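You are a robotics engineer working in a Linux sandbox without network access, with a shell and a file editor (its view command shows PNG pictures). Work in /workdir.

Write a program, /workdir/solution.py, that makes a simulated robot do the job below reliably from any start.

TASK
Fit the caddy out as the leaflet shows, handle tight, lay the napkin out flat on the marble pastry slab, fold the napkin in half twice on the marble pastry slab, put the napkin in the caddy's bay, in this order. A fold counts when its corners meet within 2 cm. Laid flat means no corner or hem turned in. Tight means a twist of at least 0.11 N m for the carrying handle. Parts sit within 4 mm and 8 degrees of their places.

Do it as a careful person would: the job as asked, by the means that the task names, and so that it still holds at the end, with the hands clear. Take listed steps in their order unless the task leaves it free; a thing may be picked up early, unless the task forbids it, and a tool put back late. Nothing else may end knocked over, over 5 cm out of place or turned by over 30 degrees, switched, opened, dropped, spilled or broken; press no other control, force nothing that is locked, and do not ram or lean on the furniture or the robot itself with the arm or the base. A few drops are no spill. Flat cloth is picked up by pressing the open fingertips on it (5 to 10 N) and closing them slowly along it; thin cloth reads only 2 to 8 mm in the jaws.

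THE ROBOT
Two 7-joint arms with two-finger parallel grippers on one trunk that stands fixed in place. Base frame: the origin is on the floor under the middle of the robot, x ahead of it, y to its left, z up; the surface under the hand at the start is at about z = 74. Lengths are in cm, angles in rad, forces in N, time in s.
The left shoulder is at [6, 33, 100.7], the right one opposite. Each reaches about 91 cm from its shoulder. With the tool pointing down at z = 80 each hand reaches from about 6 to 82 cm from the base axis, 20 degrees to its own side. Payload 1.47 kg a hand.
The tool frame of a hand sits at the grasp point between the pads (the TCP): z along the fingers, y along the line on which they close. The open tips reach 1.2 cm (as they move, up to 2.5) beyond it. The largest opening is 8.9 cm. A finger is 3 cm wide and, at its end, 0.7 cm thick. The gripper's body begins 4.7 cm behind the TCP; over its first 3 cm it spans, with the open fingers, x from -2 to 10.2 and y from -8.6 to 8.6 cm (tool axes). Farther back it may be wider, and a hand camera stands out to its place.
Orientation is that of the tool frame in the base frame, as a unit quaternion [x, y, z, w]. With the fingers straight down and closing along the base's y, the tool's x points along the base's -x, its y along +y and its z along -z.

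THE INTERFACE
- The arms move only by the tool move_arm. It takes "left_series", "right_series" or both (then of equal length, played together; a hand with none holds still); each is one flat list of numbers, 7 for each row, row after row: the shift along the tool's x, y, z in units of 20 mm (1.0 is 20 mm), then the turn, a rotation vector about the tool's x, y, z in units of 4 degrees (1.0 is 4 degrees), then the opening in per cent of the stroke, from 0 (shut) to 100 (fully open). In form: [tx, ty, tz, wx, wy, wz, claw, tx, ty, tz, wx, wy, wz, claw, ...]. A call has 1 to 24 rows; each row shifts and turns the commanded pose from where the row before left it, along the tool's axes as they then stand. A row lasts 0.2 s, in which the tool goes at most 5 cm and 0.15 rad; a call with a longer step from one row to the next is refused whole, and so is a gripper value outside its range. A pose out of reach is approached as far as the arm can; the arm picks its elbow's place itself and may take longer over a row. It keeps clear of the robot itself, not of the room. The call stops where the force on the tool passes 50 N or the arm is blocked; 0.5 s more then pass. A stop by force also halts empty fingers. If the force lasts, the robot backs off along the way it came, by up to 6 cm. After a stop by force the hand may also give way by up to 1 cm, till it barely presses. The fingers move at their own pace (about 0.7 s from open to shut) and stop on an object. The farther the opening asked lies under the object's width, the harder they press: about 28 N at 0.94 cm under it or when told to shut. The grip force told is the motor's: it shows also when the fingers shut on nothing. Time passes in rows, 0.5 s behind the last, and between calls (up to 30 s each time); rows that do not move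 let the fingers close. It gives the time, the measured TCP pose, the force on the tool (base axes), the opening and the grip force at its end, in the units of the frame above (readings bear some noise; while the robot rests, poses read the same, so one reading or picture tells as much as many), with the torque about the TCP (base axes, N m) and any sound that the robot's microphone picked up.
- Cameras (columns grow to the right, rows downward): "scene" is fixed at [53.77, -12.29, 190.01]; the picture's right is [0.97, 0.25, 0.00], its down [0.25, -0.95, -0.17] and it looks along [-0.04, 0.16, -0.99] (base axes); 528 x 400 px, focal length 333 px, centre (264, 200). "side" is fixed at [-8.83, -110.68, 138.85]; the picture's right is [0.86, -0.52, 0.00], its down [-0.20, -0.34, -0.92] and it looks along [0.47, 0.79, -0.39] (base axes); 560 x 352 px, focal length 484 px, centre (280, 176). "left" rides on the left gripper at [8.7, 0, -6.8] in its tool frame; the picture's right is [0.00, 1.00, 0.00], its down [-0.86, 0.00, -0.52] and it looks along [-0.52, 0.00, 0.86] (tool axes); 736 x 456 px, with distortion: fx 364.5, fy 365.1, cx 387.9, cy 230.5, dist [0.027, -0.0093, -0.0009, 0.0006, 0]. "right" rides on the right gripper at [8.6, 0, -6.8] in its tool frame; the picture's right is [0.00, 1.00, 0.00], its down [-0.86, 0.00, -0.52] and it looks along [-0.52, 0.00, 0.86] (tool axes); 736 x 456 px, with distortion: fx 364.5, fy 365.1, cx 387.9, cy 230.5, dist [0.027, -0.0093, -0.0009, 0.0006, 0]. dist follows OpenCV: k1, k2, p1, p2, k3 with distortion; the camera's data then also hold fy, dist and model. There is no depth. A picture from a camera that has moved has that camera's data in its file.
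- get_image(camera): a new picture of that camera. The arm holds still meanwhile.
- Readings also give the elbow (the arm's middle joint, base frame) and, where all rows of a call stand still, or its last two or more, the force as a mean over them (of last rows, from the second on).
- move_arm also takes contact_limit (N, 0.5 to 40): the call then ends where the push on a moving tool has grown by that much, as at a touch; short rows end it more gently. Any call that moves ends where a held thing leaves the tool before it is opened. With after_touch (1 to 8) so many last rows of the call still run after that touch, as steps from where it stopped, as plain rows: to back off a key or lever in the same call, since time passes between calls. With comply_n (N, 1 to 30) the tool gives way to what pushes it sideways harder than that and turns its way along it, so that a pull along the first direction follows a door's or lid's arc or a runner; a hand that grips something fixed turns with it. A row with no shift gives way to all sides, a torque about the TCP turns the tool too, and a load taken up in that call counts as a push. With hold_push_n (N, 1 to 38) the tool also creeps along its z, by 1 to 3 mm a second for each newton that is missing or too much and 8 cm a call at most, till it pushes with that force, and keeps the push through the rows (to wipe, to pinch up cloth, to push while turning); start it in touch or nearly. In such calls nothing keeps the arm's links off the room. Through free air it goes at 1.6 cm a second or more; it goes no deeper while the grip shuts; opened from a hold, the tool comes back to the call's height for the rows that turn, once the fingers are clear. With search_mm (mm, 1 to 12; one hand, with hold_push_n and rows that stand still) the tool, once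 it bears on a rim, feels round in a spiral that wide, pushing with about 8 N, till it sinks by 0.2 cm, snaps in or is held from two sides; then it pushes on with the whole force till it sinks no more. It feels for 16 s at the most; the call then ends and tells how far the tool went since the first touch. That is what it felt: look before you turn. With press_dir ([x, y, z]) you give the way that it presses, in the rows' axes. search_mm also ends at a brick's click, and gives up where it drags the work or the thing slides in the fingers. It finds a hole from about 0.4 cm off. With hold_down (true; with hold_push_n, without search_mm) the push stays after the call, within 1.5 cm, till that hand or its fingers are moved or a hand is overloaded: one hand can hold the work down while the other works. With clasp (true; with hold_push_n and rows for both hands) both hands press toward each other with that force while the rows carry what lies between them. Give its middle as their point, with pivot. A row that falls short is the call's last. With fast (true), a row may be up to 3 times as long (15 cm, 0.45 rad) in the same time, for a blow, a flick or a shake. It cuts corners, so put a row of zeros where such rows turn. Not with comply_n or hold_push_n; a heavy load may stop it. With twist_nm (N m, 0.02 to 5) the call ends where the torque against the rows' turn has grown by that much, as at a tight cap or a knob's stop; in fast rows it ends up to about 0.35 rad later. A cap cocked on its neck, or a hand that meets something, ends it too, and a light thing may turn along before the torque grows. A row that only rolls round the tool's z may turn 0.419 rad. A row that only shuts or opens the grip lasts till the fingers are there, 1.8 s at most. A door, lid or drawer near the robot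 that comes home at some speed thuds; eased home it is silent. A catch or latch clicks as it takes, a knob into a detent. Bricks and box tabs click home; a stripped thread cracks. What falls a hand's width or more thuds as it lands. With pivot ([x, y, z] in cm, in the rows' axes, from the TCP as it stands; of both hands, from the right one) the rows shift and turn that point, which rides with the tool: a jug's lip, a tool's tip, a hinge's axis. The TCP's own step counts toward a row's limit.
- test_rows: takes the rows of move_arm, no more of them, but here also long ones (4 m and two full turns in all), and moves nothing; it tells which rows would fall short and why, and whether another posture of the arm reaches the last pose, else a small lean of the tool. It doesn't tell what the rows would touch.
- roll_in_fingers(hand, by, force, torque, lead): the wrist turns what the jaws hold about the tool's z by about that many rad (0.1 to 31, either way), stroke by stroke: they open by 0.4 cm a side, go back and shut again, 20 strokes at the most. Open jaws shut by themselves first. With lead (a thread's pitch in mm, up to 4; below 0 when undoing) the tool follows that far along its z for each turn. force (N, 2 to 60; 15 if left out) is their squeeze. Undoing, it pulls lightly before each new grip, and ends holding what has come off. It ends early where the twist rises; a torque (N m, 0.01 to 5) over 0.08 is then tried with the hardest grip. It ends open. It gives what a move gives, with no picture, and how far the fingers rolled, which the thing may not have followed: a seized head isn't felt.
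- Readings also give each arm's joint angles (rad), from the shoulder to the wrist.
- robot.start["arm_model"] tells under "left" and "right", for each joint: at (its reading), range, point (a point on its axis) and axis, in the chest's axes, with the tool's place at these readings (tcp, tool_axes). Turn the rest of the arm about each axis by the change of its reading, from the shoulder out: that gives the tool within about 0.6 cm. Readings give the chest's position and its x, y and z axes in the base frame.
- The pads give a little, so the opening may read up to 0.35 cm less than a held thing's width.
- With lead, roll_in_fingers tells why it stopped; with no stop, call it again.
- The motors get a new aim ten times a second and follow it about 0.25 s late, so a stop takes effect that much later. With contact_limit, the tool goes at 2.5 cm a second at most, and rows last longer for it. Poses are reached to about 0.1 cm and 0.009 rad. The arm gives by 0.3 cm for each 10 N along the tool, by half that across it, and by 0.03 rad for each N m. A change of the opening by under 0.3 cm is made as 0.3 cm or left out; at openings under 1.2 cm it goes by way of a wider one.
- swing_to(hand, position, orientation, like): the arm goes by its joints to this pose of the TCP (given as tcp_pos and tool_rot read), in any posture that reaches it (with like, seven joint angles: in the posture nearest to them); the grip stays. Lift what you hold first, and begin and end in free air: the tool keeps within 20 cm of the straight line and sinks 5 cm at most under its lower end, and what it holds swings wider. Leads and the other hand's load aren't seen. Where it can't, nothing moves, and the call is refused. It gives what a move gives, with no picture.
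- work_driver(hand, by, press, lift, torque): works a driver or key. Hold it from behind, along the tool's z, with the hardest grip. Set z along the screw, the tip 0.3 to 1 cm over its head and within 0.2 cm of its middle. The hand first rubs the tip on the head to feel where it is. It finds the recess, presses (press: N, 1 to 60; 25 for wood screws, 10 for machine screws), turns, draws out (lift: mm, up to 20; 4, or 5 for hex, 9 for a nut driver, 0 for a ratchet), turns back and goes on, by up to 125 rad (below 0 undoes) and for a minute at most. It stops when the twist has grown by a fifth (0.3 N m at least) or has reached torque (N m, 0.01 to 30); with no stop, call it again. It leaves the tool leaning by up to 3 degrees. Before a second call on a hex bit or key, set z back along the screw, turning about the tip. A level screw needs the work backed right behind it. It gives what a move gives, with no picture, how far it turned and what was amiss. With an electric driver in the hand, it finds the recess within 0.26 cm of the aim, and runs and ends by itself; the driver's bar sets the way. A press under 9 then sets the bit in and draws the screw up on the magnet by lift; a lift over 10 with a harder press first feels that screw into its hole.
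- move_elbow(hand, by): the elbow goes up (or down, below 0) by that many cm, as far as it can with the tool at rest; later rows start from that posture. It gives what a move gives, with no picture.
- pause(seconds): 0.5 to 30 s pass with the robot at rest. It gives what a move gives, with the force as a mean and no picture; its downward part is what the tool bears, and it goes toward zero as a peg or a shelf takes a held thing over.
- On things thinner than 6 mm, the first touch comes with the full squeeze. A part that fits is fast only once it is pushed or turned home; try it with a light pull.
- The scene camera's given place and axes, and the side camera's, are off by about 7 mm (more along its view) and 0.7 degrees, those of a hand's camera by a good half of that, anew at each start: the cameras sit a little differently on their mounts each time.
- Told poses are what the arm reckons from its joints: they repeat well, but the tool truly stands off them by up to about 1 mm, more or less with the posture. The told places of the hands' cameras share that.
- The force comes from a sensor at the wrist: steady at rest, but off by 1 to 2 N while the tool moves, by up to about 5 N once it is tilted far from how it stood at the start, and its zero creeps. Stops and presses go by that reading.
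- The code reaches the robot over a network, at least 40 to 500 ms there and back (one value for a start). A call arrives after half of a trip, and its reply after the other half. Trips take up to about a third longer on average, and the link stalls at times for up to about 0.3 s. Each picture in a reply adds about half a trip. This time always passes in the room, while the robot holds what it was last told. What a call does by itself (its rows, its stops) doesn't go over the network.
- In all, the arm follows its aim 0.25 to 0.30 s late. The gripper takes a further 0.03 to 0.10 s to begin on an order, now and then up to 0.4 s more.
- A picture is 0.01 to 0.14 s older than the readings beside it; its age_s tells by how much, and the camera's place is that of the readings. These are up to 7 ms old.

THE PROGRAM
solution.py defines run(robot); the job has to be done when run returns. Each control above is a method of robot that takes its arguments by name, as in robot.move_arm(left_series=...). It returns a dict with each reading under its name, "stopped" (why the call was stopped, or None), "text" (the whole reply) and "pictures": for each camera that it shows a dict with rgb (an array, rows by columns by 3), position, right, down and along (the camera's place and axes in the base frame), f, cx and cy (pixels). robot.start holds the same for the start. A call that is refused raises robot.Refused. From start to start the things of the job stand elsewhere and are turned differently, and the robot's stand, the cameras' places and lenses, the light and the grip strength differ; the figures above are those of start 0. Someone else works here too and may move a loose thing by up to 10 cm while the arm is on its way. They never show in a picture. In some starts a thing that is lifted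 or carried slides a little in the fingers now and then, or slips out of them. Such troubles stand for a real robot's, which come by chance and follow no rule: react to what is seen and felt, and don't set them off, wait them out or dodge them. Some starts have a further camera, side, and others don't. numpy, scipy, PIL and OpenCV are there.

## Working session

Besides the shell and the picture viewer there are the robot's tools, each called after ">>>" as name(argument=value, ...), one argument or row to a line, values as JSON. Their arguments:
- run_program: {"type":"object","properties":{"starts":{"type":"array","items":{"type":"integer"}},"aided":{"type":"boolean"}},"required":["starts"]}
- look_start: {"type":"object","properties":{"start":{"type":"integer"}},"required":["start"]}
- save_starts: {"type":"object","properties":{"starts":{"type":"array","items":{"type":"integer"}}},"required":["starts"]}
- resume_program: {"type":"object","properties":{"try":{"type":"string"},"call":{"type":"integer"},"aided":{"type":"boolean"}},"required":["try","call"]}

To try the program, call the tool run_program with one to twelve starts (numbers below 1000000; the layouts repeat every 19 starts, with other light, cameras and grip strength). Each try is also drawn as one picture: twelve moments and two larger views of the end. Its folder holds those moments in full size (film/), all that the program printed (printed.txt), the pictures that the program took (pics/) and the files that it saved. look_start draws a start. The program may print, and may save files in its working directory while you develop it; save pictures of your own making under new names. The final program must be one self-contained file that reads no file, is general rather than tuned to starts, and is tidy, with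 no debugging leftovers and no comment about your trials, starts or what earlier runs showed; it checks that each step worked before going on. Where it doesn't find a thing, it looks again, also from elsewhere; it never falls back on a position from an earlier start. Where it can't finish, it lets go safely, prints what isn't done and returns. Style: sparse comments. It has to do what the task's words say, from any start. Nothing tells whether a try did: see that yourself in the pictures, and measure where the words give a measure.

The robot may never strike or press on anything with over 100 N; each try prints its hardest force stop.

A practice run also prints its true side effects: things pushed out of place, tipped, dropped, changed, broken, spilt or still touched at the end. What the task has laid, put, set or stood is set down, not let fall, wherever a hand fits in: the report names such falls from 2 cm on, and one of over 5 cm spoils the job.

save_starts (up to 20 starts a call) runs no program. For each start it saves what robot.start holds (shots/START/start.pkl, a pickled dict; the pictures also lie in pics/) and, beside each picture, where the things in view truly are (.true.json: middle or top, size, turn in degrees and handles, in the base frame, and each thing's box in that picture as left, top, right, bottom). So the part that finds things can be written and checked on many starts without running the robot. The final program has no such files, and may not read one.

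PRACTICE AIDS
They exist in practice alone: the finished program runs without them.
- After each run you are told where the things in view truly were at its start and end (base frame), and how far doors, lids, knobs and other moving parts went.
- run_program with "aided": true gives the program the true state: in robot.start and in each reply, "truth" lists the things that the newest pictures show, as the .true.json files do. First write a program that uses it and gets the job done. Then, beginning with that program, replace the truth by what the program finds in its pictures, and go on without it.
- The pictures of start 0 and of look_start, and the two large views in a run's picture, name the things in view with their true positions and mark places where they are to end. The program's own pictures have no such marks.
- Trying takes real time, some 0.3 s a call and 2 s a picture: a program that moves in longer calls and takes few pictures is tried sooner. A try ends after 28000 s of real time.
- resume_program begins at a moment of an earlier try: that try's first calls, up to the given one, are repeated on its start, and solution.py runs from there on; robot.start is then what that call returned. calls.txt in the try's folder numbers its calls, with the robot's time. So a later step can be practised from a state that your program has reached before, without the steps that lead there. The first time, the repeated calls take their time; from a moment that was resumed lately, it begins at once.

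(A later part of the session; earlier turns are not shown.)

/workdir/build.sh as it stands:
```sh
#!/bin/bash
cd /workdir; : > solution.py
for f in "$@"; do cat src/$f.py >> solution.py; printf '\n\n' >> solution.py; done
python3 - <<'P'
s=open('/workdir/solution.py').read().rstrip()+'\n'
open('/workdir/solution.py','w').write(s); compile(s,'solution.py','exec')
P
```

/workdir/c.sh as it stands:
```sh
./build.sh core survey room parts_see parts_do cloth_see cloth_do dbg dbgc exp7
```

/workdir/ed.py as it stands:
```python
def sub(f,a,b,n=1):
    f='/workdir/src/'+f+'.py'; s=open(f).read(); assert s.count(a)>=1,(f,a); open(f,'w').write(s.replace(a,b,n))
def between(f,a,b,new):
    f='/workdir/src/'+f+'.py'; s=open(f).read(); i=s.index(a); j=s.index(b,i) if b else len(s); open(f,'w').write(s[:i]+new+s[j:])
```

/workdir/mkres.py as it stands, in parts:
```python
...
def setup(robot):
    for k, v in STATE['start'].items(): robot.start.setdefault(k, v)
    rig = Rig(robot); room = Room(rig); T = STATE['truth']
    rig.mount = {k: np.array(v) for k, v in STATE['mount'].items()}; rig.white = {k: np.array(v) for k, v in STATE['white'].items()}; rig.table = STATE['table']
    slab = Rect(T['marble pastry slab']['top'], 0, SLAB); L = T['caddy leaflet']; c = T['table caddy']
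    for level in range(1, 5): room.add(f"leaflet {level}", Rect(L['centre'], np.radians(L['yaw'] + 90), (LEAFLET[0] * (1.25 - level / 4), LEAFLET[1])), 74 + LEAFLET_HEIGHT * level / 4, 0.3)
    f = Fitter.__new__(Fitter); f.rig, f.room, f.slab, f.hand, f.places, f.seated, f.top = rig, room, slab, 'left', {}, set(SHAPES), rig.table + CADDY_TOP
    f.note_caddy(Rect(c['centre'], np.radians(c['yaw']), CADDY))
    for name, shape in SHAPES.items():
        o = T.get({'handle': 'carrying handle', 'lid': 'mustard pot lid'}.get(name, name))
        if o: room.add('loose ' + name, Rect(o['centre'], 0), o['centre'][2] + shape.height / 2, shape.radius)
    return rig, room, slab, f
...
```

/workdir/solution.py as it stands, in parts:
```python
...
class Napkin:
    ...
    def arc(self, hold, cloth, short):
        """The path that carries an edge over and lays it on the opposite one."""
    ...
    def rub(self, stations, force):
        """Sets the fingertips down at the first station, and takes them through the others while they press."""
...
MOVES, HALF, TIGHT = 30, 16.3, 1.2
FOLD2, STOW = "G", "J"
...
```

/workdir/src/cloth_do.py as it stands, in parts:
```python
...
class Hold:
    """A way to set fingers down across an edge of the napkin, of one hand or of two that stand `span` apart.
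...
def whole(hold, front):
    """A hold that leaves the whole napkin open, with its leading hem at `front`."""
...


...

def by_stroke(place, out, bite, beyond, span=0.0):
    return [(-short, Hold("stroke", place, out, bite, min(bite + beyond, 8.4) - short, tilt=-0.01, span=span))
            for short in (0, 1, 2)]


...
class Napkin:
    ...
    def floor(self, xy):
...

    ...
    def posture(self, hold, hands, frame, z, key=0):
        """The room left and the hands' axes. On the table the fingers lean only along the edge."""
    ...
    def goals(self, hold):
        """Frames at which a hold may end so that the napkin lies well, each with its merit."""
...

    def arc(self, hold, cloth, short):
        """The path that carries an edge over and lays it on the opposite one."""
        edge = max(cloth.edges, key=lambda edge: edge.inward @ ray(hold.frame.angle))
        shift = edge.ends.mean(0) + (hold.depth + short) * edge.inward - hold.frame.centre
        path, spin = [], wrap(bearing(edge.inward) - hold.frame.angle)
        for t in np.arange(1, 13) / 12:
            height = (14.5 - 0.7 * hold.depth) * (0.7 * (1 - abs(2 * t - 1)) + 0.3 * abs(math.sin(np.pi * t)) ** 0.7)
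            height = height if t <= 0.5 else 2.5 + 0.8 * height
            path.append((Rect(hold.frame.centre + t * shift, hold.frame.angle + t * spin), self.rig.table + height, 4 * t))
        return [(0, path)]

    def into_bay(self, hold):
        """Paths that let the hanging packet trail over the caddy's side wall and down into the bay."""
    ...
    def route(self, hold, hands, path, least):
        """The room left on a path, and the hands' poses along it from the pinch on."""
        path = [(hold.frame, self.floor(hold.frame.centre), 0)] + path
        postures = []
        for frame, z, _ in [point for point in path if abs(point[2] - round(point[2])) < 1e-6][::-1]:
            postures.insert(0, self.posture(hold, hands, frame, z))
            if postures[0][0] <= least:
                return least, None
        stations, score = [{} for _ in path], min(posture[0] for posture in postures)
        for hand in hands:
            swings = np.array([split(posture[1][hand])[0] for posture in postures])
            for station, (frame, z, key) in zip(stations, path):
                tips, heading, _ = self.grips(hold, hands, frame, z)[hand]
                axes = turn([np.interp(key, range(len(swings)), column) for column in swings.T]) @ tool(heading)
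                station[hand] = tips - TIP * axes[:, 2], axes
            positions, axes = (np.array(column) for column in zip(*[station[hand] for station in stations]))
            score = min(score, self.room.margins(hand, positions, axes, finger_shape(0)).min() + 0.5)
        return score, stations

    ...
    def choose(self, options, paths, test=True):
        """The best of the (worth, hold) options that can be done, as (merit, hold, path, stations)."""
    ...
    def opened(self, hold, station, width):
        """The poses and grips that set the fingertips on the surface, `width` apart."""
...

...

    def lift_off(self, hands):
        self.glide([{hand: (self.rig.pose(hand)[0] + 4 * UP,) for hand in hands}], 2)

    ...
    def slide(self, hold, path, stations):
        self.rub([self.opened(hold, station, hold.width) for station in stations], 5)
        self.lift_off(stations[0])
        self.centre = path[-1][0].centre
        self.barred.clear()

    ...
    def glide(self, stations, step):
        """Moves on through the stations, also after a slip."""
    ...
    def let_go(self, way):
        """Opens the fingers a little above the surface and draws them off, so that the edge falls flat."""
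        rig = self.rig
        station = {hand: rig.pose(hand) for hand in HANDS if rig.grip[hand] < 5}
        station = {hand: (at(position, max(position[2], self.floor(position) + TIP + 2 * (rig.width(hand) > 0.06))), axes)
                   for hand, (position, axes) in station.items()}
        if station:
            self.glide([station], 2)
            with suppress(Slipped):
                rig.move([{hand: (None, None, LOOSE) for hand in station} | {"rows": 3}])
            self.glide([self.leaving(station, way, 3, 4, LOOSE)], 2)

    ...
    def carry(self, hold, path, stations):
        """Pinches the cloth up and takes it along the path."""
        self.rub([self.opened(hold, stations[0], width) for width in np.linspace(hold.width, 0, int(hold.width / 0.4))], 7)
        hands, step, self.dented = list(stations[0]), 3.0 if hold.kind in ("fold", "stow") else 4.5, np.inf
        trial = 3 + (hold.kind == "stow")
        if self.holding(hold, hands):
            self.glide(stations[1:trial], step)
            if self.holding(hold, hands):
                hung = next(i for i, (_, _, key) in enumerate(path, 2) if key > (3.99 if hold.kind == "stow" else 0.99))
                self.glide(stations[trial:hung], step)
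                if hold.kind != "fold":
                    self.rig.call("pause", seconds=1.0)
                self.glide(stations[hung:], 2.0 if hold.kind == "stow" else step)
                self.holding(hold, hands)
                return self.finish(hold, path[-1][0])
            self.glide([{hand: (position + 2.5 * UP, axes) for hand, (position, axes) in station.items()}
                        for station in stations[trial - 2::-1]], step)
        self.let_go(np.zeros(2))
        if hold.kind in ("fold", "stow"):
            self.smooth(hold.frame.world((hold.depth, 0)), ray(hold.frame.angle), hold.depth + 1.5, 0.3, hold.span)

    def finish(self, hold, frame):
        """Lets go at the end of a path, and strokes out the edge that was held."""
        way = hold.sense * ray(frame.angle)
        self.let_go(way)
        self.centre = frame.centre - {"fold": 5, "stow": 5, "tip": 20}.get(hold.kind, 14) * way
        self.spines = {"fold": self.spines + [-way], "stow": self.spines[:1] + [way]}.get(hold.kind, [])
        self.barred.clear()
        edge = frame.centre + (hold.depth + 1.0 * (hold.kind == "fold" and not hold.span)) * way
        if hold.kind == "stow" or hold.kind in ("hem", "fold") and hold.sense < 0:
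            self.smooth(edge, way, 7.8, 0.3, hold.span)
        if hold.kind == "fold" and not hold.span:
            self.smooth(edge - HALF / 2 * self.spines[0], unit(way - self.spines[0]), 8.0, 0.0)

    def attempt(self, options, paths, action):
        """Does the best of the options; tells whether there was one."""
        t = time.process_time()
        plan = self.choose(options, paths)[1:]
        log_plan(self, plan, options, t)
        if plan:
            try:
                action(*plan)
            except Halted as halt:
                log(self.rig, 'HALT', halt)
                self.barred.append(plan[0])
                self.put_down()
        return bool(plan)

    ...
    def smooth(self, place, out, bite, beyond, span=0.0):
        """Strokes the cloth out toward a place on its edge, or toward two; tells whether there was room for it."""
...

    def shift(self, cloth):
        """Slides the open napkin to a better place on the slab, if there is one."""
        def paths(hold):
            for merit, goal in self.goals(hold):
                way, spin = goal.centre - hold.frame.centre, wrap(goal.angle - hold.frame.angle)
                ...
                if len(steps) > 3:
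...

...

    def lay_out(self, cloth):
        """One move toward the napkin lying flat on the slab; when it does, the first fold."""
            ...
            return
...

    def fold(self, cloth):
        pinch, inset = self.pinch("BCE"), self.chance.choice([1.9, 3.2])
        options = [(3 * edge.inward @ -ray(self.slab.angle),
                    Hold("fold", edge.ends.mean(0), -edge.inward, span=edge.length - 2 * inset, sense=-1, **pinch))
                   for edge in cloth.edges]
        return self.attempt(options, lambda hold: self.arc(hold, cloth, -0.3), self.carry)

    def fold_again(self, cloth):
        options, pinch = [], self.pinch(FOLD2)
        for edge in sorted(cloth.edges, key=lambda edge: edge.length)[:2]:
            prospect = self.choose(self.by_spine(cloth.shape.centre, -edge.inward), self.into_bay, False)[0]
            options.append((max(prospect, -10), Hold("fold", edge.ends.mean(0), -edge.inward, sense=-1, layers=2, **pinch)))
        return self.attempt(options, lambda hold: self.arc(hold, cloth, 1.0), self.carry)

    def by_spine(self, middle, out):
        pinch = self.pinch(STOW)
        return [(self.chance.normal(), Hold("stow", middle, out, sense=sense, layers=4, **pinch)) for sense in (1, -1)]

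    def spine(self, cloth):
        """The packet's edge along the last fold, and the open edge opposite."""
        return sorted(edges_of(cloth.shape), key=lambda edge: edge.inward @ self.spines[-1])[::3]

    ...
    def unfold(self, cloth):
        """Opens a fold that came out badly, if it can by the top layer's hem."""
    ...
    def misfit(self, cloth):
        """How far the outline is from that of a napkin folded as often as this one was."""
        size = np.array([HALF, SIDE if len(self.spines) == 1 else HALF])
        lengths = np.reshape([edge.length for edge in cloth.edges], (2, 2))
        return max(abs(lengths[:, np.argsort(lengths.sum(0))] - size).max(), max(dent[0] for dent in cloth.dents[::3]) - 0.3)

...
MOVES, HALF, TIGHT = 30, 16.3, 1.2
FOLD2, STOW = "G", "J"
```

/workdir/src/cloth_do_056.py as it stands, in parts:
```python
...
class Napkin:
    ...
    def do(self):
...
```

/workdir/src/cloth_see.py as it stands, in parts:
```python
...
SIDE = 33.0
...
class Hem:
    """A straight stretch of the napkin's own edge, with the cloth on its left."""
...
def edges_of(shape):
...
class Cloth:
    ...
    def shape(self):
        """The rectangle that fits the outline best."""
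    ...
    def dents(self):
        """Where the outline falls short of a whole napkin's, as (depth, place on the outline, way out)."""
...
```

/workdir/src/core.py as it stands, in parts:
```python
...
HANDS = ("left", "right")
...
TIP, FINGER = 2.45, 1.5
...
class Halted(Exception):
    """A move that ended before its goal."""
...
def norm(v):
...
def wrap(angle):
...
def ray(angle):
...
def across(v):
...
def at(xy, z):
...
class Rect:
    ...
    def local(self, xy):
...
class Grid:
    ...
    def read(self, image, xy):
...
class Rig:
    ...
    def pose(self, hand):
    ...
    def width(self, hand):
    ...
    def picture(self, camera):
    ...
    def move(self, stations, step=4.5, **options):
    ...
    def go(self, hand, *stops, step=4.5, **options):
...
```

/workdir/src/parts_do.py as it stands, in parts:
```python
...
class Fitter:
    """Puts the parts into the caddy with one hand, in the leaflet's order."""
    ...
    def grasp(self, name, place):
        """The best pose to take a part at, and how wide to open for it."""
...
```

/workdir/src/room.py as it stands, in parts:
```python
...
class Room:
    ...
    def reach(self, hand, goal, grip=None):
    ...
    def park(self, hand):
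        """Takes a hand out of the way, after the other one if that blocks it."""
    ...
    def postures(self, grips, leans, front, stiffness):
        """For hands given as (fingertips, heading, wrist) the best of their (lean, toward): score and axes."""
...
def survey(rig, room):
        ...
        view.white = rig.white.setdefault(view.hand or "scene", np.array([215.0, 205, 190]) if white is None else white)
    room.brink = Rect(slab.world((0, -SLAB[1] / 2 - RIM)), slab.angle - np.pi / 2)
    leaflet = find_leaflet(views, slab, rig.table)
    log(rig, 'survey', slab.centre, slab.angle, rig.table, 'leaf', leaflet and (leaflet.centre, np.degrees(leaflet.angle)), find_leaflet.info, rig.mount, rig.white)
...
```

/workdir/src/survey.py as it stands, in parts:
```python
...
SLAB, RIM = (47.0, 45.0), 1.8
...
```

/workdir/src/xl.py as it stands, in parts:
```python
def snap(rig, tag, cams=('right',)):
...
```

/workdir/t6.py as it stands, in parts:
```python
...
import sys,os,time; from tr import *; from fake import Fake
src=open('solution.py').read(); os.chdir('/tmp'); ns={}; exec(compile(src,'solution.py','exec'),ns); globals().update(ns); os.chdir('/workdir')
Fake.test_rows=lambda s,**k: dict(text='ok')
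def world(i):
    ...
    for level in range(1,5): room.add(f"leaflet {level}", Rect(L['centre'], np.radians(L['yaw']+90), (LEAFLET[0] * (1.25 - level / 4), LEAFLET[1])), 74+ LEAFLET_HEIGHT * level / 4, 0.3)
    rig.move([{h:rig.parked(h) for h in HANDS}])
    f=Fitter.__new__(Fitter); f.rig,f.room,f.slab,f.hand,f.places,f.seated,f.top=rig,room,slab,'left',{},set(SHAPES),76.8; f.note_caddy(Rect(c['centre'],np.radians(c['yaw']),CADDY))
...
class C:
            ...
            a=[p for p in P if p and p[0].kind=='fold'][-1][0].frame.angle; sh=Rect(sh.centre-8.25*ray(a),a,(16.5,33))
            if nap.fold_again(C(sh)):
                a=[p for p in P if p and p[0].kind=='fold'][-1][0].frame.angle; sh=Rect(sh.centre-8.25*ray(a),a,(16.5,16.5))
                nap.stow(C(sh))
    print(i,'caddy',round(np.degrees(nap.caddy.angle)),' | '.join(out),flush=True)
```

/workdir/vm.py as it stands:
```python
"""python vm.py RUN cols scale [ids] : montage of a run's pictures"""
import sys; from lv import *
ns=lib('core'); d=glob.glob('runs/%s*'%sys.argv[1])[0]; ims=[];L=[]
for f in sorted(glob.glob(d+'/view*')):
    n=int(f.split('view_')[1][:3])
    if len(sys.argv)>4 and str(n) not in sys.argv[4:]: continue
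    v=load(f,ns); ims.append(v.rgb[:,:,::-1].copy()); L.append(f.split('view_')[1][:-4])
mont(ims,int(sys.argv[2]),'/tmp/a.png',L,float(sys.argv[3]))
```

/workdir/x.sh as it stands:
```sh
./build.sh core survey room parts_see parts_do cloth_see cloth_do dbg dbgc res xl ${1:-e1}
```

```bash
cd /workdir; cat > /tmp/e.py <<'E'
import sys; sys.path.insert(0,'/workdir')
from ed import *
f='cloth_do'
sub(f,'''        for frame, z, _ in [point for point in path if abs(point[2] - round(point[2])) < 1e-6][::-1]:
            postures.insert(0, self.posture(hold, hands, frame, z))''','''        for frame, z, key in [point for point in path if abs(point[2] - round(point[2])) < 1e-6][::-1]:
            postures.insert(0, self.posture(hold, hands, frame, z, round(key)))''')
sub(f,'''    def arc(self, hold, cloth, short):
        """The path that carries an edge over and lays it on the opposite one."""
        edge = max(cloth.edges, key=lambda edge: edge.inward @ ray(hold.frame.angle))
''','''    def arc(self, hold, edge, short):
        """The path that carries the held edge over and lays it on the given one."""
''')
sub(f,"height = height if t <= 0.5 else 2.5 + 0.8 * height","height = height if t <= 0.5 else (1.8 if hold.by_faces else 2.5) + 0.82 * height")
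sub(f,'''def by_stroke(''','''def by_faces(kind, brink, edge, length, sense, tilts):
    """A hold on the part of the folded napkin that juts out over the brink, `length` from the given edge."""
    end = edge.ends.mean(0) + length * edge.inward
    return Hold(kind, end, edge.inward, brink.local(end)[0] - GAP, 7.0, -math.cos(FACE), FACE, sense=sense, tilts=tilts)


def facing(cloth, way):
    """The edge from which the cloth stretches in that way."""
    return max(cloth.edges, key=lambda edge: edge.inward @ way)


def by_stroke(''')
sub(f,'''    def lift_off(self''','''    def grasp(self, hold, station):
        """Comes in level beside the table, and shuts the fingers on the cloth's faces."""
        rig, (hand,), out = self.rig, station, at(ray(hold.frame.angle), 0)
        stations = [self.opened(hold, station, width) for width in np.linspace(hold.width, 0, 8)]
        position, axes, grip = stations[0][hand]
        self.room.park(HANDS[hand == "left"])
        self.room.reach(hand, (position + 7 * out, axes), grip)
        rig.go(hand, (position + 1.5 * out,), step=1.5)
        if rig.move(stations[:1], 0.5, contact_limit=4):
            self.room.brink.centre += ((rig.pose(hand)[0] - position) @ out + GAP) * out[:2]
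            rig.go(hand, (position + 7 * out,))
            raise Halted("the table's edge is in the way")
        self.glide(stations[1:] + stations[-1:] * 2, 2)

    def lift_off(self''')
sub(f,'''        self.rub([self.opened(hold, stations[0], width) for width in np.linspace(hold.width, 0, int(hold.width / 0.4))], 7)
''','''        if hold.by_faces:
            self.grasp(hold, stations[0])
        else:
            self.rub([self.opened(hold, stations[0], width) for width in np.linspace(hold.width, 0, int(hold.width / 0.4))], 7)
''')
sub(f,'''        if hold.kind in ("fold", "stow"):
            self.smooth(hold.frame.world''','''        if hold.kind == "fold" and not hold.by_faces:
            self.smooth(hold.frame.world''')
between(f,'''        edge = frame.centre + (hold.depth + 1.0''','''    def attempt(''','''        if hold.kind in ("hem", "fold") and hold.sense < 0 and not hold.by_faces:
            self.smooth(frame.centre + hold.depth * way, way, 7.8, 0.3, hold.span)

''')
sub(f,"self.floor(position) + TIP + 2 * (rig.width(hand) > 0.06))), axes)","self.floor(position) - TIP * axes[2, 2] + 1.6 * (rig.width(hand) > 0.06))), axes)")
between(f,"    def shift(self","    def lay_out(",'''    def sliding(self, hold, goal):
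        way, spin = goal.centre - hold.frame.centre, wrap(goal.angle - hold.frame.angle)
        return [(Rect(hold.frame.centre + t * way, hold.frame.angle + t * spin), self.rig.table, t)
                for t in np.linspace(0, 1, math.ceil(max(norm(way) / 0.8, abs(spin) / 0.04)) + 2)[1:]]

    def shift(self, cloth):
        """Slides the open napkin to a better place on the slab, if there is one."""
        def paths(hold):
            return [(merit, path) for merit, goal in self.goals(hold) if len(path := self.sliding(hold, goal)) > 3]

        return self.attempt([(0, whole(Hold("slide", cloth.shape.centre, -edge.inward, 3.5, 7.0, False), SIDE / 2))
                             for edge in edges_of(cloth.shape)[:2]], paths, self.slide)

    def from_brink(self, cloth, length, holds, paths):
        """Slides the folded napkin until it juts out over the brink; when it does, carries it off by its faces."""
        brink = self.room.brink
        edge = facing(cloth, ray(brink.angle))
        end = edge.ends.mean(0) + length * edge.inward
        jut, along = brink.local(end)
        if abs(jut - JUT) < 0.7 and abs(edge.inward @ brink.axes[1]) < 0.06:
            if self.attempt(holds(edge), lambda hold: paths(hold, edge), self.carry):
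                return True
            places = [along + 4, along - 4]
        else:
            places = np.clip(along + np.array([0, 4, -4, 8, -8]), 11 - SLAB[0] / 2, SLAB[0] / 2 - 11)
        for place in places:
            there = Hem(*brink.world([(JUT - length, place + HALF / 2), (JUT - length, place - HALF / 2)]))
            if abs(place) < SLAB[0] / 2 - 10 and self.choose(holds(there), lambda hold: paths(hold, there))[1:]:
                goal = Rect(brink.world((JUT - 6, place)), brink.angle + np.pi / 2)
                hold = Hold("slide", end - 6 * edge.inward, across(edge.inward), 2.0, 4.0, False)
                return self.attempt([(0, hold)], lambda hold: [(0, self.sliding(hold, goal))], self.slide)
        return False

''')
between(f,"    def fold(self","    def spine(",'''    def fold(self, cloth):
        pinch, inset = self.pinch(FOLD1), self.chance.choice(INSETS)
        options = [(-3 * sign, Hold("fold", edge.ends.mean(0), -edge.inward, span=edge.length - 2 * inset, sense=-1, **pinch))
                   for sign in (1, -1) for edge in [facing(cloth, sign * ray(self.slab.angle))]]
        return self.attempt(options, lambda hold: self.arc(hold, facing(cloth, ray(hold.frame.angle)), -0.3), self.carry)

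    def fold_again(self, cloth):
        def holds(edge):
            return [(0, by_faces("fold", self.room.brink, edge, SIDE, -1, (0.35, 0, -0.25, -0.6)))]

        return self.from_brink(cloth, SIDE, holds, lambda hold, edge: self.arc(hold, edge, 0.4))

    def stow(self, cloth):
        def holds(edge):
            return [(4 * tilt, by_faces("stow", self.room.brink, edge, HALF, sense, (0.55, 0, 0, 0, sense * tilt / 2, sense * tilt)))
                    for tilt in (0.5, 0.25, 0, -0.2) for sense in (1, -1)]

        return self.from_brink(cloth, HALF, holds, lambda hold, edge: self.into_bay(hold))

''')
sub(f,'''        size = np.array([HALF, SIDE if''','''        jutting = self.room.brink.local(cloth.outline)[:, 0].max() > 1
        size = np.array([HALF, SIDE if''')
sub(f,'''        return max(abs(lengths[:, np.argsort(lengths.sum(0))] - size).max(), max(dent[0] for dent in cloth.dents[::3]) - 0.3)''',
'''        return max(abs(lengths[:, np.argsort(lengths.sum(0))] - size).max(), max(dent[0] for dent in cloth.dents[::3]) - 0.3) - jutting''')
sub(f,'FOLD2, STOW = "G", "J"','FOLD1, INSETS = "B", [1.9]')
sub(f,'self.rub([self.opened(hold, station, hold.width) for station in stations], 5)','self.rub([self.opened(hold, station, hold.width) for station in stations], 4)')
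sub('res',"    f = Fitter.__new__","    room.brink = Rect(slab.world((0, -SLAB[1] / 2 - RIM)), slab.angle - np.pi / 2)\n    f = Fitter.__new__")
E
python /tmp/e.py; grep -n "f = Fitter" mkres.py; sed -i 's/^    f = Fitter.__new__/    room.brink = Rect(slab.world((0, -SLAB[1] \/ 2 - RIM)), slab.angle - np.pi \/ 2)\n    f = Fitter.__new__/' mkres.py
python - <<'E'
s=open('/workdir/t6.py').read()
s=s.replace("    rig.move([{h:rig.parked","    room.brink=Rect(slab.world((0,-24.3)),-np.pi/2)\n    rig.move([{h:rig.parked")
i=s.index("            if nap.fold_again"); j=s.index("    print(i,")
s=s[:i]+'''            if nap.fold_again(C(sh)):
                g=P[-1][1][-1][0].centre; sh=Rect(g+(0,6-16.5),0,(16.5,33)); sh=Rect(g+(0,16.5-6),0,(16.5,33))
                if nap.fold_again(C(sh)):
                    sh=Rect(sh.centre+(0,8.25),0,(16.5,16.5))
                    if nap.stow(C(sh)):
                        g=P[-1][1][-1][0].centre; nap.stow(C(Rect(g+(0,2.15),0,(16.3,16.3))))
'''+s[j:]
open('/workdir/t6.py','w').write(s)
E
./c.sh; time python t6.py 0 5 9 12 15 16 17
```

```text
26:    f = Fitter.__new__(Fitter); f.rig, f.room, f.slab, f.hand, f.places, f.seated, f.top = rig, room, slab, 'left', {}, set(SHAPES), rig.table + CADDY_TOPTraceback (most recent call last):
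  File "/workdir/t6.py", line 36, in <module>
    if nap.stow(C(sh)):
       ~~~~~~~~^^^^^^^
  File "solution.py", line 2161, in stow
    return self.attempt(self.by_spine(edge.ends.mean(0), -edge.inward), self.into_bay, self.carry)
                        ^^^^^^^^^^^^^
AttributeError: 'Napkin' object has no attribute 'by_spine'

real	0m2.781s
user	0m2.872s
sys	0m0.065s
```

```bash
cd /workdir; python - <<'E'
from ed import *
between('cloth_do','''    def stow(self, cloth):
        edge = self.spine''','    def unfold(','')
E
./c.sh; time python t6.py 0 1 2 3 4 5 6 7 8 9 10 11 12 13 14 15 16 17 18 | cut -d'|' -f1,4-
```

```text
0 caddy -173 slide r -78>-89 m7.0 l0.00/0.00/0.00 0s | fold lr 0>-180 m3.6 l0.01/0.00/0.00 0s | srl | slide r 0>0 m7.0 l0.01/0.01/0.01 0s | fold r -90>90 m3.6 l1.20/0.08/0.60 0s | slide r 0>0 m7.0 l0.01/0.01/0.01 0s | stow r -90>6 m5.0 l1.20/0.00/0.18 0s
1 caddy 100 slide r -78>-89 m7.0 l0.00/0.00/0.00 0s | [-3.5 -1.5] | fold lr 0>-180 m4.3 l0.01/0.00/0.00 0s | srl | slide r 0>0 m7.0 l0.01/0.01/0.01 0s | fold r -90>90 m3.6 l1.20/0.08/0.60 0s | slide r 0>0 m7.0 l0.01/0.01/0.01 0s | stow r -90>99 m5.1 l1.20/0.00/0.39 0s
2 caddy -87 slide r -78>-89 m7.0 l0.00/0.00/0.00 0s | fold lr 0>-180 m3.9 l0.24/0.00/0.00 0s | srl | slide r 0>0 m7.0 l0.01/0.01/0.01 0s | fold r -90>90 m3.6 l1.20/0.08/0.60 0s | slide r 0>0 m7.0 l0.01/0.01/0.01 0s | stow r -90>93 m5.7 l1.20/0.00/0.26 0s
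3 caddy -173 slide r -78>-89 m7.0 l0.00/0.00/0.00 0s | fold rl -180>0 m4.1 l0.00/0.00/0.15 0s | slr | slide r 0>0 m7.0 l0.01/0.01/0.01 0s | fold r -90>90 m2.5 l1.20/0.08/0.60 0s | slide r 0>0 m7.0 l0.01/0.01/0.01 0s | stow r -90>6 m2.5 l1.20/0.00/0.31 0s
4 caddy 1 slide r -78>-89 m7.0 l0.00/0.00/0.00 0s | fold lr 0>-180 m1.9 l0.36/0.00/0.00 0s | srl | slide r 0>0 m7.0 l0.01/0.01/0.01 0s | fold r -90>90 m3.6 l1.20/0.08/0.60 0s | slide r 0>0 m7.0 l0.01/0.01/0.01 0s | stow r -90>0 m5.6 l1.20/0.00/0.29 0s
5 caddy -91 slide r -78>-89 m7.0 l0.00/0.00/0.00 0s | fold lr 0>-180 m5.0 l0.24/0.00/0.00 0s | srl | slide r 0>0 m7.0 l0.01/0.01/0.01 0s | fold r -90>90 m3.6 l1.20/0.08/0.60 0s | slide r 0>0 m7.0 l0.01/0.01/0.01 0s | stow r -90>-91 m3.2 l1.20/0.79/0.50 0s
6 caddy -86 slide r -78>-89 m7.0 l0.00/0.00/0.00 0s | fold lr 0>-180 m2.8 l0.12/0.00/0.00 0s | srl | slide r 0>0 m7.0 l0.01/0.01/0.01 0s | fold r -90>90 m3.6 l1.20/0.08/0.60 0s | slide r 0>0 m7.0 l0.01/0.01/0.01 0s | stow r -90>94 m5.7 l1.20/0.00/0.27 0s
7 caddy -84 slide r -78>-89 m7.0 l0.00/0.00/0.00 0s | fold lr 0>-180 m5.1 l0.12/0.00/0.00 0s | srl | slide r 0>0 m7.0 l0.01/0.01/0.01 0s | fold r -90>90 m3.6 l1.20/0.08/0.60 0s | slide r 0>0 m7.0 l0.01/0.01/0.01 0s | stow r -90>95 m5.5 l1.20/0.00/0.33 0s
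8 caddy -90 slide r -78>-89 m7.0 l0.00/0.00/0.00 1s | fold lr 0>-180 m6.8 l0.12/0.00/0.00 0s | srl | slide r 0>0 m7.0 l0.01/0.01/0.01 0s | fold r -90>90 m3.6 l1.20/0.08/0.60 0s | slide r 0>0 m7.0 l0.01/0.01/0.01 0s | stow r -90>90 m5.6 l1.20/0.00/0.30 0s
9 caddy 0 slide r -78>-89 m7.0 l0.00/0.00/0.00 1s | fold lr 0>-180 m1.3 l0.12/0.00/0.00 0s | srl | slide r 0>0 m7.0 l0.01/0.01/0.01 0s | fold r -90>90 m3.6 l1.20/0.08/0.60 0s | slide r 0>0 m7.0 l0.01/0.01/0.01 0s | stow r -90>-180 m3.3 l1.20/0.00/0.50 0s
10 caddy 20 slide r -78>-89 m7.0 l0.00/0.00/0.00 1s | fold lr 0>-180 m4.9 l0.24/0.00/0.00 0s | srl | slide r 0>0 m7.0 l0.01/0.01/0.01 0s | fold r -90>90 m3.0 l1.20/0.08/0.60 0s | slide r 0>0 m7.0 l0.01/0.01/0.01 0s | stow r -90>19 m5.8 l1.20/0.00/0.19 0s
11 caddy -94 slide r -78>-89 m7.0 l0.00/0.00/0.00 1s | [-3.5  2.5] | fold lr 0>-180 m4.7 l0.24/0.00/0.00 0s | srl | slide r 0>0 m7.0 l0.01/0.01/0.01 0s | fold r -90>90 m3.6 l1.20/0.08/0.60 0s | slide r 0>0 m7.0 l0.01/0.01/0.01 0s | stow r -90>85 m5.6 l1.20/0.00/0.29 0s
12 caddy -80 slide r -78>-89 m7.0 l0.00/0.00/0.00 0s | [-3.5  1.5] | fold lr 0>-180 m4.5 l0.01/0.00/0.00 0s | srl | slide r 0>0 m7.0 l0.01/0.01/0.01 0s | fold r -90>90 m3.6 l1.20/0.08/0.60 0s | slide r 0>0 m7.0 l0.01/0.01/0.01 0s | stow r -90>99 m5.6 l1.20/0.00/0.30 0s
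13 caddy -92 slide r -78>-89 m7.0 l0.00/0.00/0.00 0s | [-3.5  2.5] | fold lr 0>-180 m5.1 l0.01/0.00/0.00 0s | srl | slide r 0>0 m7.0 l0.01/0.01/0.01 0s | fold r -90>90 m3.6 l1.20/0.08/0.60 0s | slide r 0>0 m7.0 l0.01/0.01/0.01 0s | stow r -90>88 m5.7 l1.20/0.00/0.23 0s
14 caddy 13 slide r -78>-89 m7.0 l0.00/0.00/0.00 1s | fold lr 0>-180 m2.9 l0.01/0.00/0.00 0s | srl | slide r 0>0 m7.0 l0.01/0.01/0.01 0s | fold r -90>90 m3.5 l1.20/0.08/0.60 0s | slide r 0>0 m7.0 l0.01/0.01/0.01 0s | stow r -90>13 m4.1 l1.20/0.00/0.32 0s
15 caddy 94 slide r -78>-89 m7.0 l0.00/0.00/0.00 1s | [-4.5  1.5] | fold lr 0>-180 m2.5 l0.36/0.00/0.00 0s | srl | slide r 0>0 m7.0 l0.01/0.01/0.01 0s | fold r -90>90 m3.6 l1.20/0.08/0.60 0s | slide r 0>0 m7.0 l0.01/0.01/0.01 0s | stow r -90>94 m5.1 l1.20/0.00/0.38 0s
16 caddy -81 slide r -78>-89 m7.0 l0.00/0.00/0.00 1s | fold lr 0>-180 m1.8 l0.01/0.00/0.00 0s | srl | slide r 0>0 m7.0 l0.01/0.01/0.01 0s | fold r -90>90 m3.6 l1.20/0.08/0.60 0s | slide r 0>0 m7.0 l0.01/0.01/0.01 0s | stow r -90>-81 m3.2 l1.20/0.00/0.50 0s
17 caddy -87 slide r -78>-89 m7.0 l0.00/0.00/0.00 1s | fold lr 0>-180 m5.2 l0.01/0.00/0.00 0s | srl | slide r 0>0 m7.0 l0.01/0.01/0.01 0s | fold r -90>90 m3.6 l1.20/0.08/0.60 0s | slide r 0>0 m7.0 l0.01/0.01/0.01 0s | stow r -90>93 m5.7 l1.20/0.00/0.25 0s
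18 caddy -90 slide r -78>-89 m7.0 l0.00/0.00/0.00 1s | [-3.5  2.5] | fold lr 0>-180 m5.0 l0.01/0.00/0.00 0s | srl | slide r 0>0 m7.0 l0.01/0.01/0.01 0s | fold r -90>90 m3.6 l1.20/0.08/0.60 0s | slide r 0>0 m7.0 l0.01/0.01/0.01 0s | stow r -90>90 m5.6 l1.20/0.00/0.29 0s
real	0m48.406s
user	0m48.522s
sys	0m0.071s
```

```bash
cd /workdir; cat > src/e1.py <<'E'
def main(rig, nap):
    global MOVES
    MOVES = 7
    inner = nap.let_go
    def let_go(way):
        hs = [h for h in HANDS if rig.grip[h] < 5]
        rig.picture(hs[-1]); inner(way); snap(rig, 'released', hs[-1:])
    nap.let_go = let_go
    glide = nap.glide
    def glide2(stations, step):
        if len(stations) == 9 and rig.grip['right'] > 70: snap(rig, 'open')
        glide(stations, step)
        if rig.grip['left'] > 5 and rig.grip['right'] < 5 and len(stations) > 1: snap(rig, 'held')
    nap.glide = glide2
    nap.do()
E
./x.sh e1
```

```text
(no output)
```

>>> resume_program(
  try="013_start57",
  call=178,
  aided=true,
)

```text
start 57: the program ran to its end; ended at 767 s after 150 calls; force stops 1, the hardest at 58 N; side effects: none; picture: runs/057_start57/film.png
truly, at the start (base frame, cm): table caddy middle [49.7, 17.4, 75.9], turned -173.0 degrees; salt shaker middle [47.1, 45.4, 78.3], turned 26.0 degrees; pepper shaker middle [29.7, 27.0, 78.3], turned -6.0 degrees; toothpick holder middle [54.3, 36.6, 78.1], turned -55.0 degrees; mustard pot middle [40.3, 42.1, 77.1], turned 21.0 degrees; mustard pot lid middle [48.0, 36.5, 76.3], turned -90.0 degrees; carrying handle middle [54.0, 42.7, 81.1], turned -90.0 degrees; napkin middle [59.7, -26.4, 75.8], its own corners [[60.0, -35.2, 74.1], [51.9, -27.5, 74.2], [65.6, -15.0, 74.1], [74.9, -27.7, 74.1]], 31% lying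 open; marble pastry slab top [49.5, -19.5, 74.0], turned 90.0 degrees; caddy's bay top [49.3, 20.3, 75.6], turned -173.0 degrees; small maple board middle [43.5, 25.5, 74.5], turned -90.0 degrees; handle block middle [54.0, 42.7, 75.8], turned -90.0 degrees; caddy leaflet middle [80.1, 14.1, 87.3], turned -89.0 degrees
truly, at the end (base frame, cm): table caddy middle [49.7, 17.4, 75.9], turned -173.0 degrees; salt shaker middle [47.1, 45.4, 78.3], turned 26.0 degrees; pepper shaker middle [29.7, 27.0, 78.3], turned -6.0 degrees; toothpick holder middle [54.3, 36.6, 78.1], turned -55.0 degrees; mustard pot middle [40.3, 42.1, 77.1], turned 21.0 degrees; mustard pot lid middle [48.0, 36.5, 76.3], turned -90.0 degrees; carrying handle middle [54.0, 42.7, 81.1], turned -90.0 degrees; napkin middle [33.8, -5.9, 75.5], its own corners [[35.5, -2.1, 76.3], [26.1, -4.6, 74.7], [35.3, -20.3, 74.8], [43.8, -15.3, 74.1]], 32% lying open; marble pastry slab top [49.5, -19.5, 74.0], turned 90.0 degrees; caddy's bay top [49.4, 20.3, 75.6], turned -173.0 degrees; small maple board middle [43.5, 25.5, 74.5], turned -90.0 degrees; handle block middle [54.0, 42.7, 75.8], turned -90.0 degrees
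```

```bash
cd /workdir; cut -c1-330 runs/057_start57/log.txt; python vm.py 057 5 0.5
```

```text
[494/6] LOOK 1 open 0.98 top 75.4 gaps [32.0, 32.6, 32.6, 33.0, 45.2, 46.9] z [0.1, 0.1, 0.1, 1.2] area 0.99 size [32.95, 32.56] edges [32.99, 32.33, 32.92, 32.73] dents [0.8, 0.6, 0.6, 0.7, 0.4, 0.2, 0.1, 0.6, 0.4, 0.3, 0.4, 0.6] cut 0 hems [[33, 2.0], [33, 1.5], [33, 2.0], [29, 1.0], [33, 1.5]]
[494/6] STAGE 0 0 []
[494/7] LAY fold [60.45, -20.08] 0 29.19 sense -1 ['left', 'right'] to [-14.47, -0.04] 180 lean [0.01, 0.01] [0.0, 0.0] best [3, 'fold'] tag [3.7, 3.4, True, 0.0] cpu 0.06 tests [1]
[510/33] widths [0.2, 0.16]
[511/38] widths [0.2, 0.16]
[516/57] widths [0.2, 0.16]
[520/76] released 3 [2.2, 2.24] top 76.4 sides [0.7, 33.3, 1.9, 32.4] diag [33.2, 32.5] z [2.0, 0.1, 0.1, 2.4]
[520/76] LAY stroke [39.13, -19.57] 180 29.19 sense 1 ['right', 'left'] to [-10.37, -0.07] 180 lean [0.02, 0.01] [0.02, 0.01] best [0, 'stroke'] tag [7.8, 8.1, True, -0.01] cpu 0.06 tests [1]
[548/128] LOOK 4 open 0.51 top 75.5 gaps [0.8, 1.6, 32.6, 32.6, 33.2, 33.2] z [0.9, 0.1, 0.1, 1.4] local [[-0.1, -16.5], [-0.1, -16.5], [-0.3, 16.7], [0.5, 16.2]] area 0.5 size [33.01, 16.16] edges [33.72, 16.33, 32.56, 16.18] dents [0.5, 16.8, 16.7, 0.2, 0.2, 0.1, 0.1, 16.7, 16.8, 0.1, 0.3, 0.4] cut 0 hems [[33, 2.0], [16, 2.0]
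[548/128] STAGE 1 0 0.72
[548/129] LAY slide [40.01, -30.28] 2 0.0 sense 1 ['right'] to [-9.31, -21.8] 0 lean [0.01] [0.01] best [0, 'slide'] tag [2.0, 4.0, False, 0.0] cpu 0.01 tests [1, 1]
[572/173] LOOK 6 open 0.47 top 75.5 gaps [1.0, 1.6, 31.7, 32.1, 32.4, 32.9] z [-2.0, -2.5, 0.1, 1.4] local [[-0.5, -16.5], [-0.7, -15.7], [0.3, 16.4], [1.0, 15.8]] area 0.45 size [29.81, 16.2] edges [28.7, 16.3, 31.0, 16.17] dents [0.3, 16.8, 16.7, 0.1, 3.7, 2.6, 0.1, 16.7, 16.8, 0.6, 2.6, 3.7] cut 0 hems [[31, 1.0], [14, 0.0], 
[572/173] STAGE 1 1 3.3
[572/176] LAY hem [35.5, -28.86] 179 20.81 sense -1 ['right', 'left'] to [-4.5, 13.8] 90 lean [0.01, 0.0] [0.12, 0.1] best [32, 'hem'] tag [5.6, 4.0, False, 0.0] cpu 1.56 tests [1]
[592/220] widths [0.08, 0.2]
[593/227] widths [0.08, 0.2]
[597/242]   ! stopped in row 16 (right hand): the held thing left the tool; the commanded pose is now the measured one
[603/266] widths [0.0, 0.2]
[608/286] released 8 [2.2, 2.2] top 82.1 sides [24.7, 8.2, 24.2, 15.6] diag [18.8, 25.2] z [0.1, 0.1, 0.3, 4.3]
[608/288] LAY stroke [45.0, -9.9] 90 20.81 sense 1 ['right', 'left'] to [-4.5, 9.6] 90 lean [0.12, 0.01] [0.12, 0.01] best [0, 'stroke'] tag [7.8, 8.1, True, -0.01] cpu 0.06 tests [1]
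[614/303]   ! stopped in row 3 (left hand): the force on the tool passed its limit at 58 N (the readings are from after the stop) (hand on the other arm); the commanded pose is now the measured one
[614/303] HALT stopped in row 3 (left hand): the force on the tool passed its limit at 58 N (the readings are from after the stop) (hand on the other arm); the commanded pose is now the measured one
[618/311] released 10 [2.2, 2.2] top 77.7 sides [24.7, 8.2, 23.5, 15.3] diag [18.8, 24.5] z [0.1, 0.1, 0.3, 1.0]
[627/322] LOOK 11 open 0.41 top 77.7 gaps [8.2, 15.3, 18.8, 23.5, 24.6, 24.7] z [0.1, 0.1, 0.3, 1.0] area 0.42 size [29.49, 16.54] edges [17.86, 19.24, 36.58, 19.25] dents [0.4, 13.8, 13.8, 0.4, 10.1, 1.5, 2.7, 13.8, 13.8, 2.0, 1.5, 10.1] cut 0 hems [[20, 0.0], [19, 1.0], [8, 1.0]]
[627/322] STAGE 0 0 []
[627/335] LAY tip [40.13, -27.4] -36 0.0 sense -1 ['right'] to [-19.1, 28.13] 105 lean [0.01] [0.0] best [3, 'tip'] tag [4.0, 4.0, False, 0.01] cpu 6.44 tests [1, 1, 1]
[644/362] widths [0.2]
[646/373] held 12 [8.88, 0.2] top 90.7 sides [20.4, 4.6, 18.3, 7.6] diag [20.6, 16.4] z [0.1, 0.1, 15.5, 0.7]
[646/373] widths [0.2]
[649/389] held 13 [8.88, 0.2] top 122.0 sides [6.7, 7.3, 9.0, 7.1] diag [11.6, 9.4] z [6.2, 20.4, 46.4, 25.4]
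[656/415] held 14 [8.88, 0.2] top 78.6 sides [24.6, 14.0, 19.5, 25.0] diag [38.7, 11.5] z [0.6, 0.1, 2.8, 0.1]
[656/415] widths [0.2]
[661/428] released 16 [8.88, 2.2] top 77.6 sides [24.7, 14.8, 19.9, 25.1] diag [39.6, 11.5] z [0.6, 0.1, 1.4, 0.1]
[665/434] LOOK 17 open 0.35 top 77.6 gaps [11.5, 14.9, 19.9, 24.7, 25.1, 39.6] z [0.6, 0.1, 1.4, 0.1] area 0.34 size [11.44, 37.76] edges [16.81, 27.68, 10.7, 42.53] dents [1.6, 0.3, 1.3, 1.6, 17.8, 20.7, 3.4, 1.3, 0.3, 0.3, 20.7, 17.8] cut 0 hems []
[665/434] STAGE 0 1 []
[665/437] LAY tip [31.32, -6.88] 168 0.0 sense 1 ['right'] to [-19.1, 28.13] 105 lean [0.0] [0.0] best [0, 'tip'] tag [4.8, 4.0, False, 0.01] cpu 2.18 tests [1]
[679/470] widths [0.24]
[680/484] held 18 [8.88, 0.24] top 90.4 sides [16.1, 8.9, 19.4, 24.7] diag [16.4, 11.0] z [0.1, 14.0, 0.1, 0.5]
[680/484] widths [0.24]
[685/506] held 19 [8.88, 0.24] top 122.1 sides [12.6, 4.3, 9.0, 16.6] diag [10.2, 4.8] z [29.3, 45.6, 28.1, 23.5]
[691/535] held 20 [8.88, 0.24] top 79.0 sides [13.4, 9.9, 14.0, 19.4] diag [11.8, 23.9] z [-12.2, 2.0, 0.1, 0.5]
[691/535] widths [0.24]
[696/552] released 22 [8.88, 2.24] top 78.9 sides [16.0, 12.1, 14.0, 18.5] diag [11.6, 26.1] z [-12.5, 1.1, 0.1, 0.5]
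[701/557] LOOK 23 open 0.33 top 78.9 gaps [12.1, 14.1, 17.1, 21.0, 22.6, 26.1] z [-12.5, 1.1, 0.1, 0.5] area 0.31 size [17.06, 19.52] edges [17.04, 20.48, 18.49, 19.44] dents [1.6, 13.3, 12.8, 0.2, 15.6, 14.9, 3.2, 12.8, 13.3, 1.5, 14.9, 15.6] cut 0 hems [[12, 1.0], [16, 1.5], [8, 0.5]]
[701/557] STAGE 0 2 []
[701/559] LAY tip [35.89, -10.08] -69 0.0 sense 1 ['right'] to [5.25, -18.59] -60 lean [0.01] [0.0] best [5, 'tip'] tag [5.6, 4.0, False, 0.01] cpu 0.7 tests [1]
[713/583] widths [0.2]
[715/591] held 24 [8.88, 0.2] top 90.3 sides [19.5, 11.7, 8.3, 10.7] diag [12.6, 19.9] z [-10.4, 1.1, 0.1, 13.5]
[715/591] widths [0.2]
[718/604] held 25 [8.88, 0.2] top 121.8 sides [3.1, 9.5, 7.4, 3.5] diag [8.8, 2.2] z [19.8, 6.0, 20.1, 45.0]
[724/624] held 26 [8.88, 0.2] top 78.1 sides [10.6, 15.1, 22.8, 23.3] diag [9.8, 33.8] z [0.1, 0.1, 0.2, 1.3]
[724/624] widths [0.2]
[729/636] released 28 [8.88, 2.2] top 77.8 sides [10.6, 15.1, 24.9, 25.4] diag [9.9, 35.8] z [0.1, 0.1, 0.1, 0.1]
[734/643] LOOK 29 open 0.53 top 77.8 gaps [9.9, 10.6, 15.1, 24.9, 25.4, 35.8] z [0.1, 0.1, 0.1, 0.1] area 0.54 size [18.56, 33.92] edges [19.41, 31.79, 17.95, 35.97] dents [1.9, 0.5, 3.1, 6.6, 14.0, 14.7, 3.4, 1.0, 1.7, 3.5, 14.7, 14.0] cut 0 hems [[9, 1.0], [5, 1.0]]
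[734/643] STAGE 0 0 []
[734/647] LAY tip [30.81, -21.69] -147 0.0 sense -1 ['right'] to [-19.1, 28.13] 105 lean [0.0] [0.0] best [1, 'tip'] tag [4.0, 4.0, False, 0.01] cpu 2.33 tests [1, 1]
[749/671] widths [0.2]
[750/681] held 30 [8.88, 0.16] top 89.6 sides [3.9, 24.0, 25.4, 29.8] diag [22.8, 33.5] z [4.4, 1.9, 0.1, 0.1]
[750/681] widths [0.16]
[755/700] held 31 [8.88, 0.16] top 121.4 sides [8.7, 4.9, 8.0, 9.0] diag [7.6, 12.7] z [37.4, 33.0, 11.8, 15.8]
[761/725] held 32 [8.88, 0.16] top 78.4 sides [9.6, 18.2, 9.9, 15.6] diag [18.2, 20.7] z [2.3, 0.6, 0.8, 0.2]
[761/725] widths [0.16]
[766/742] released 34 [8.88, 2.16] top 78.1 sides [9.7, 18.2, 9.9, 15.6] diag [18.2, 20.7] z [2.3, 0.7, 0.8, 0.1]
Traceback (most recent call last):
  File "solution.py", line 2289, in run
    try: main(*begin(robot))
         ~~~~^^^^^^^^^^^^^^^
  File "solution.py", line 2378, in main
    nap.do()
    ~~~~~~^^
  File "solution.py", line 2189, in do
    raise Failed("the napkin is not " + ("laid flat and folded", "folded a second time", "in the bay")[len(self.spines)])
<run_path>.Failed: the napkin is not laid flat and folded
```

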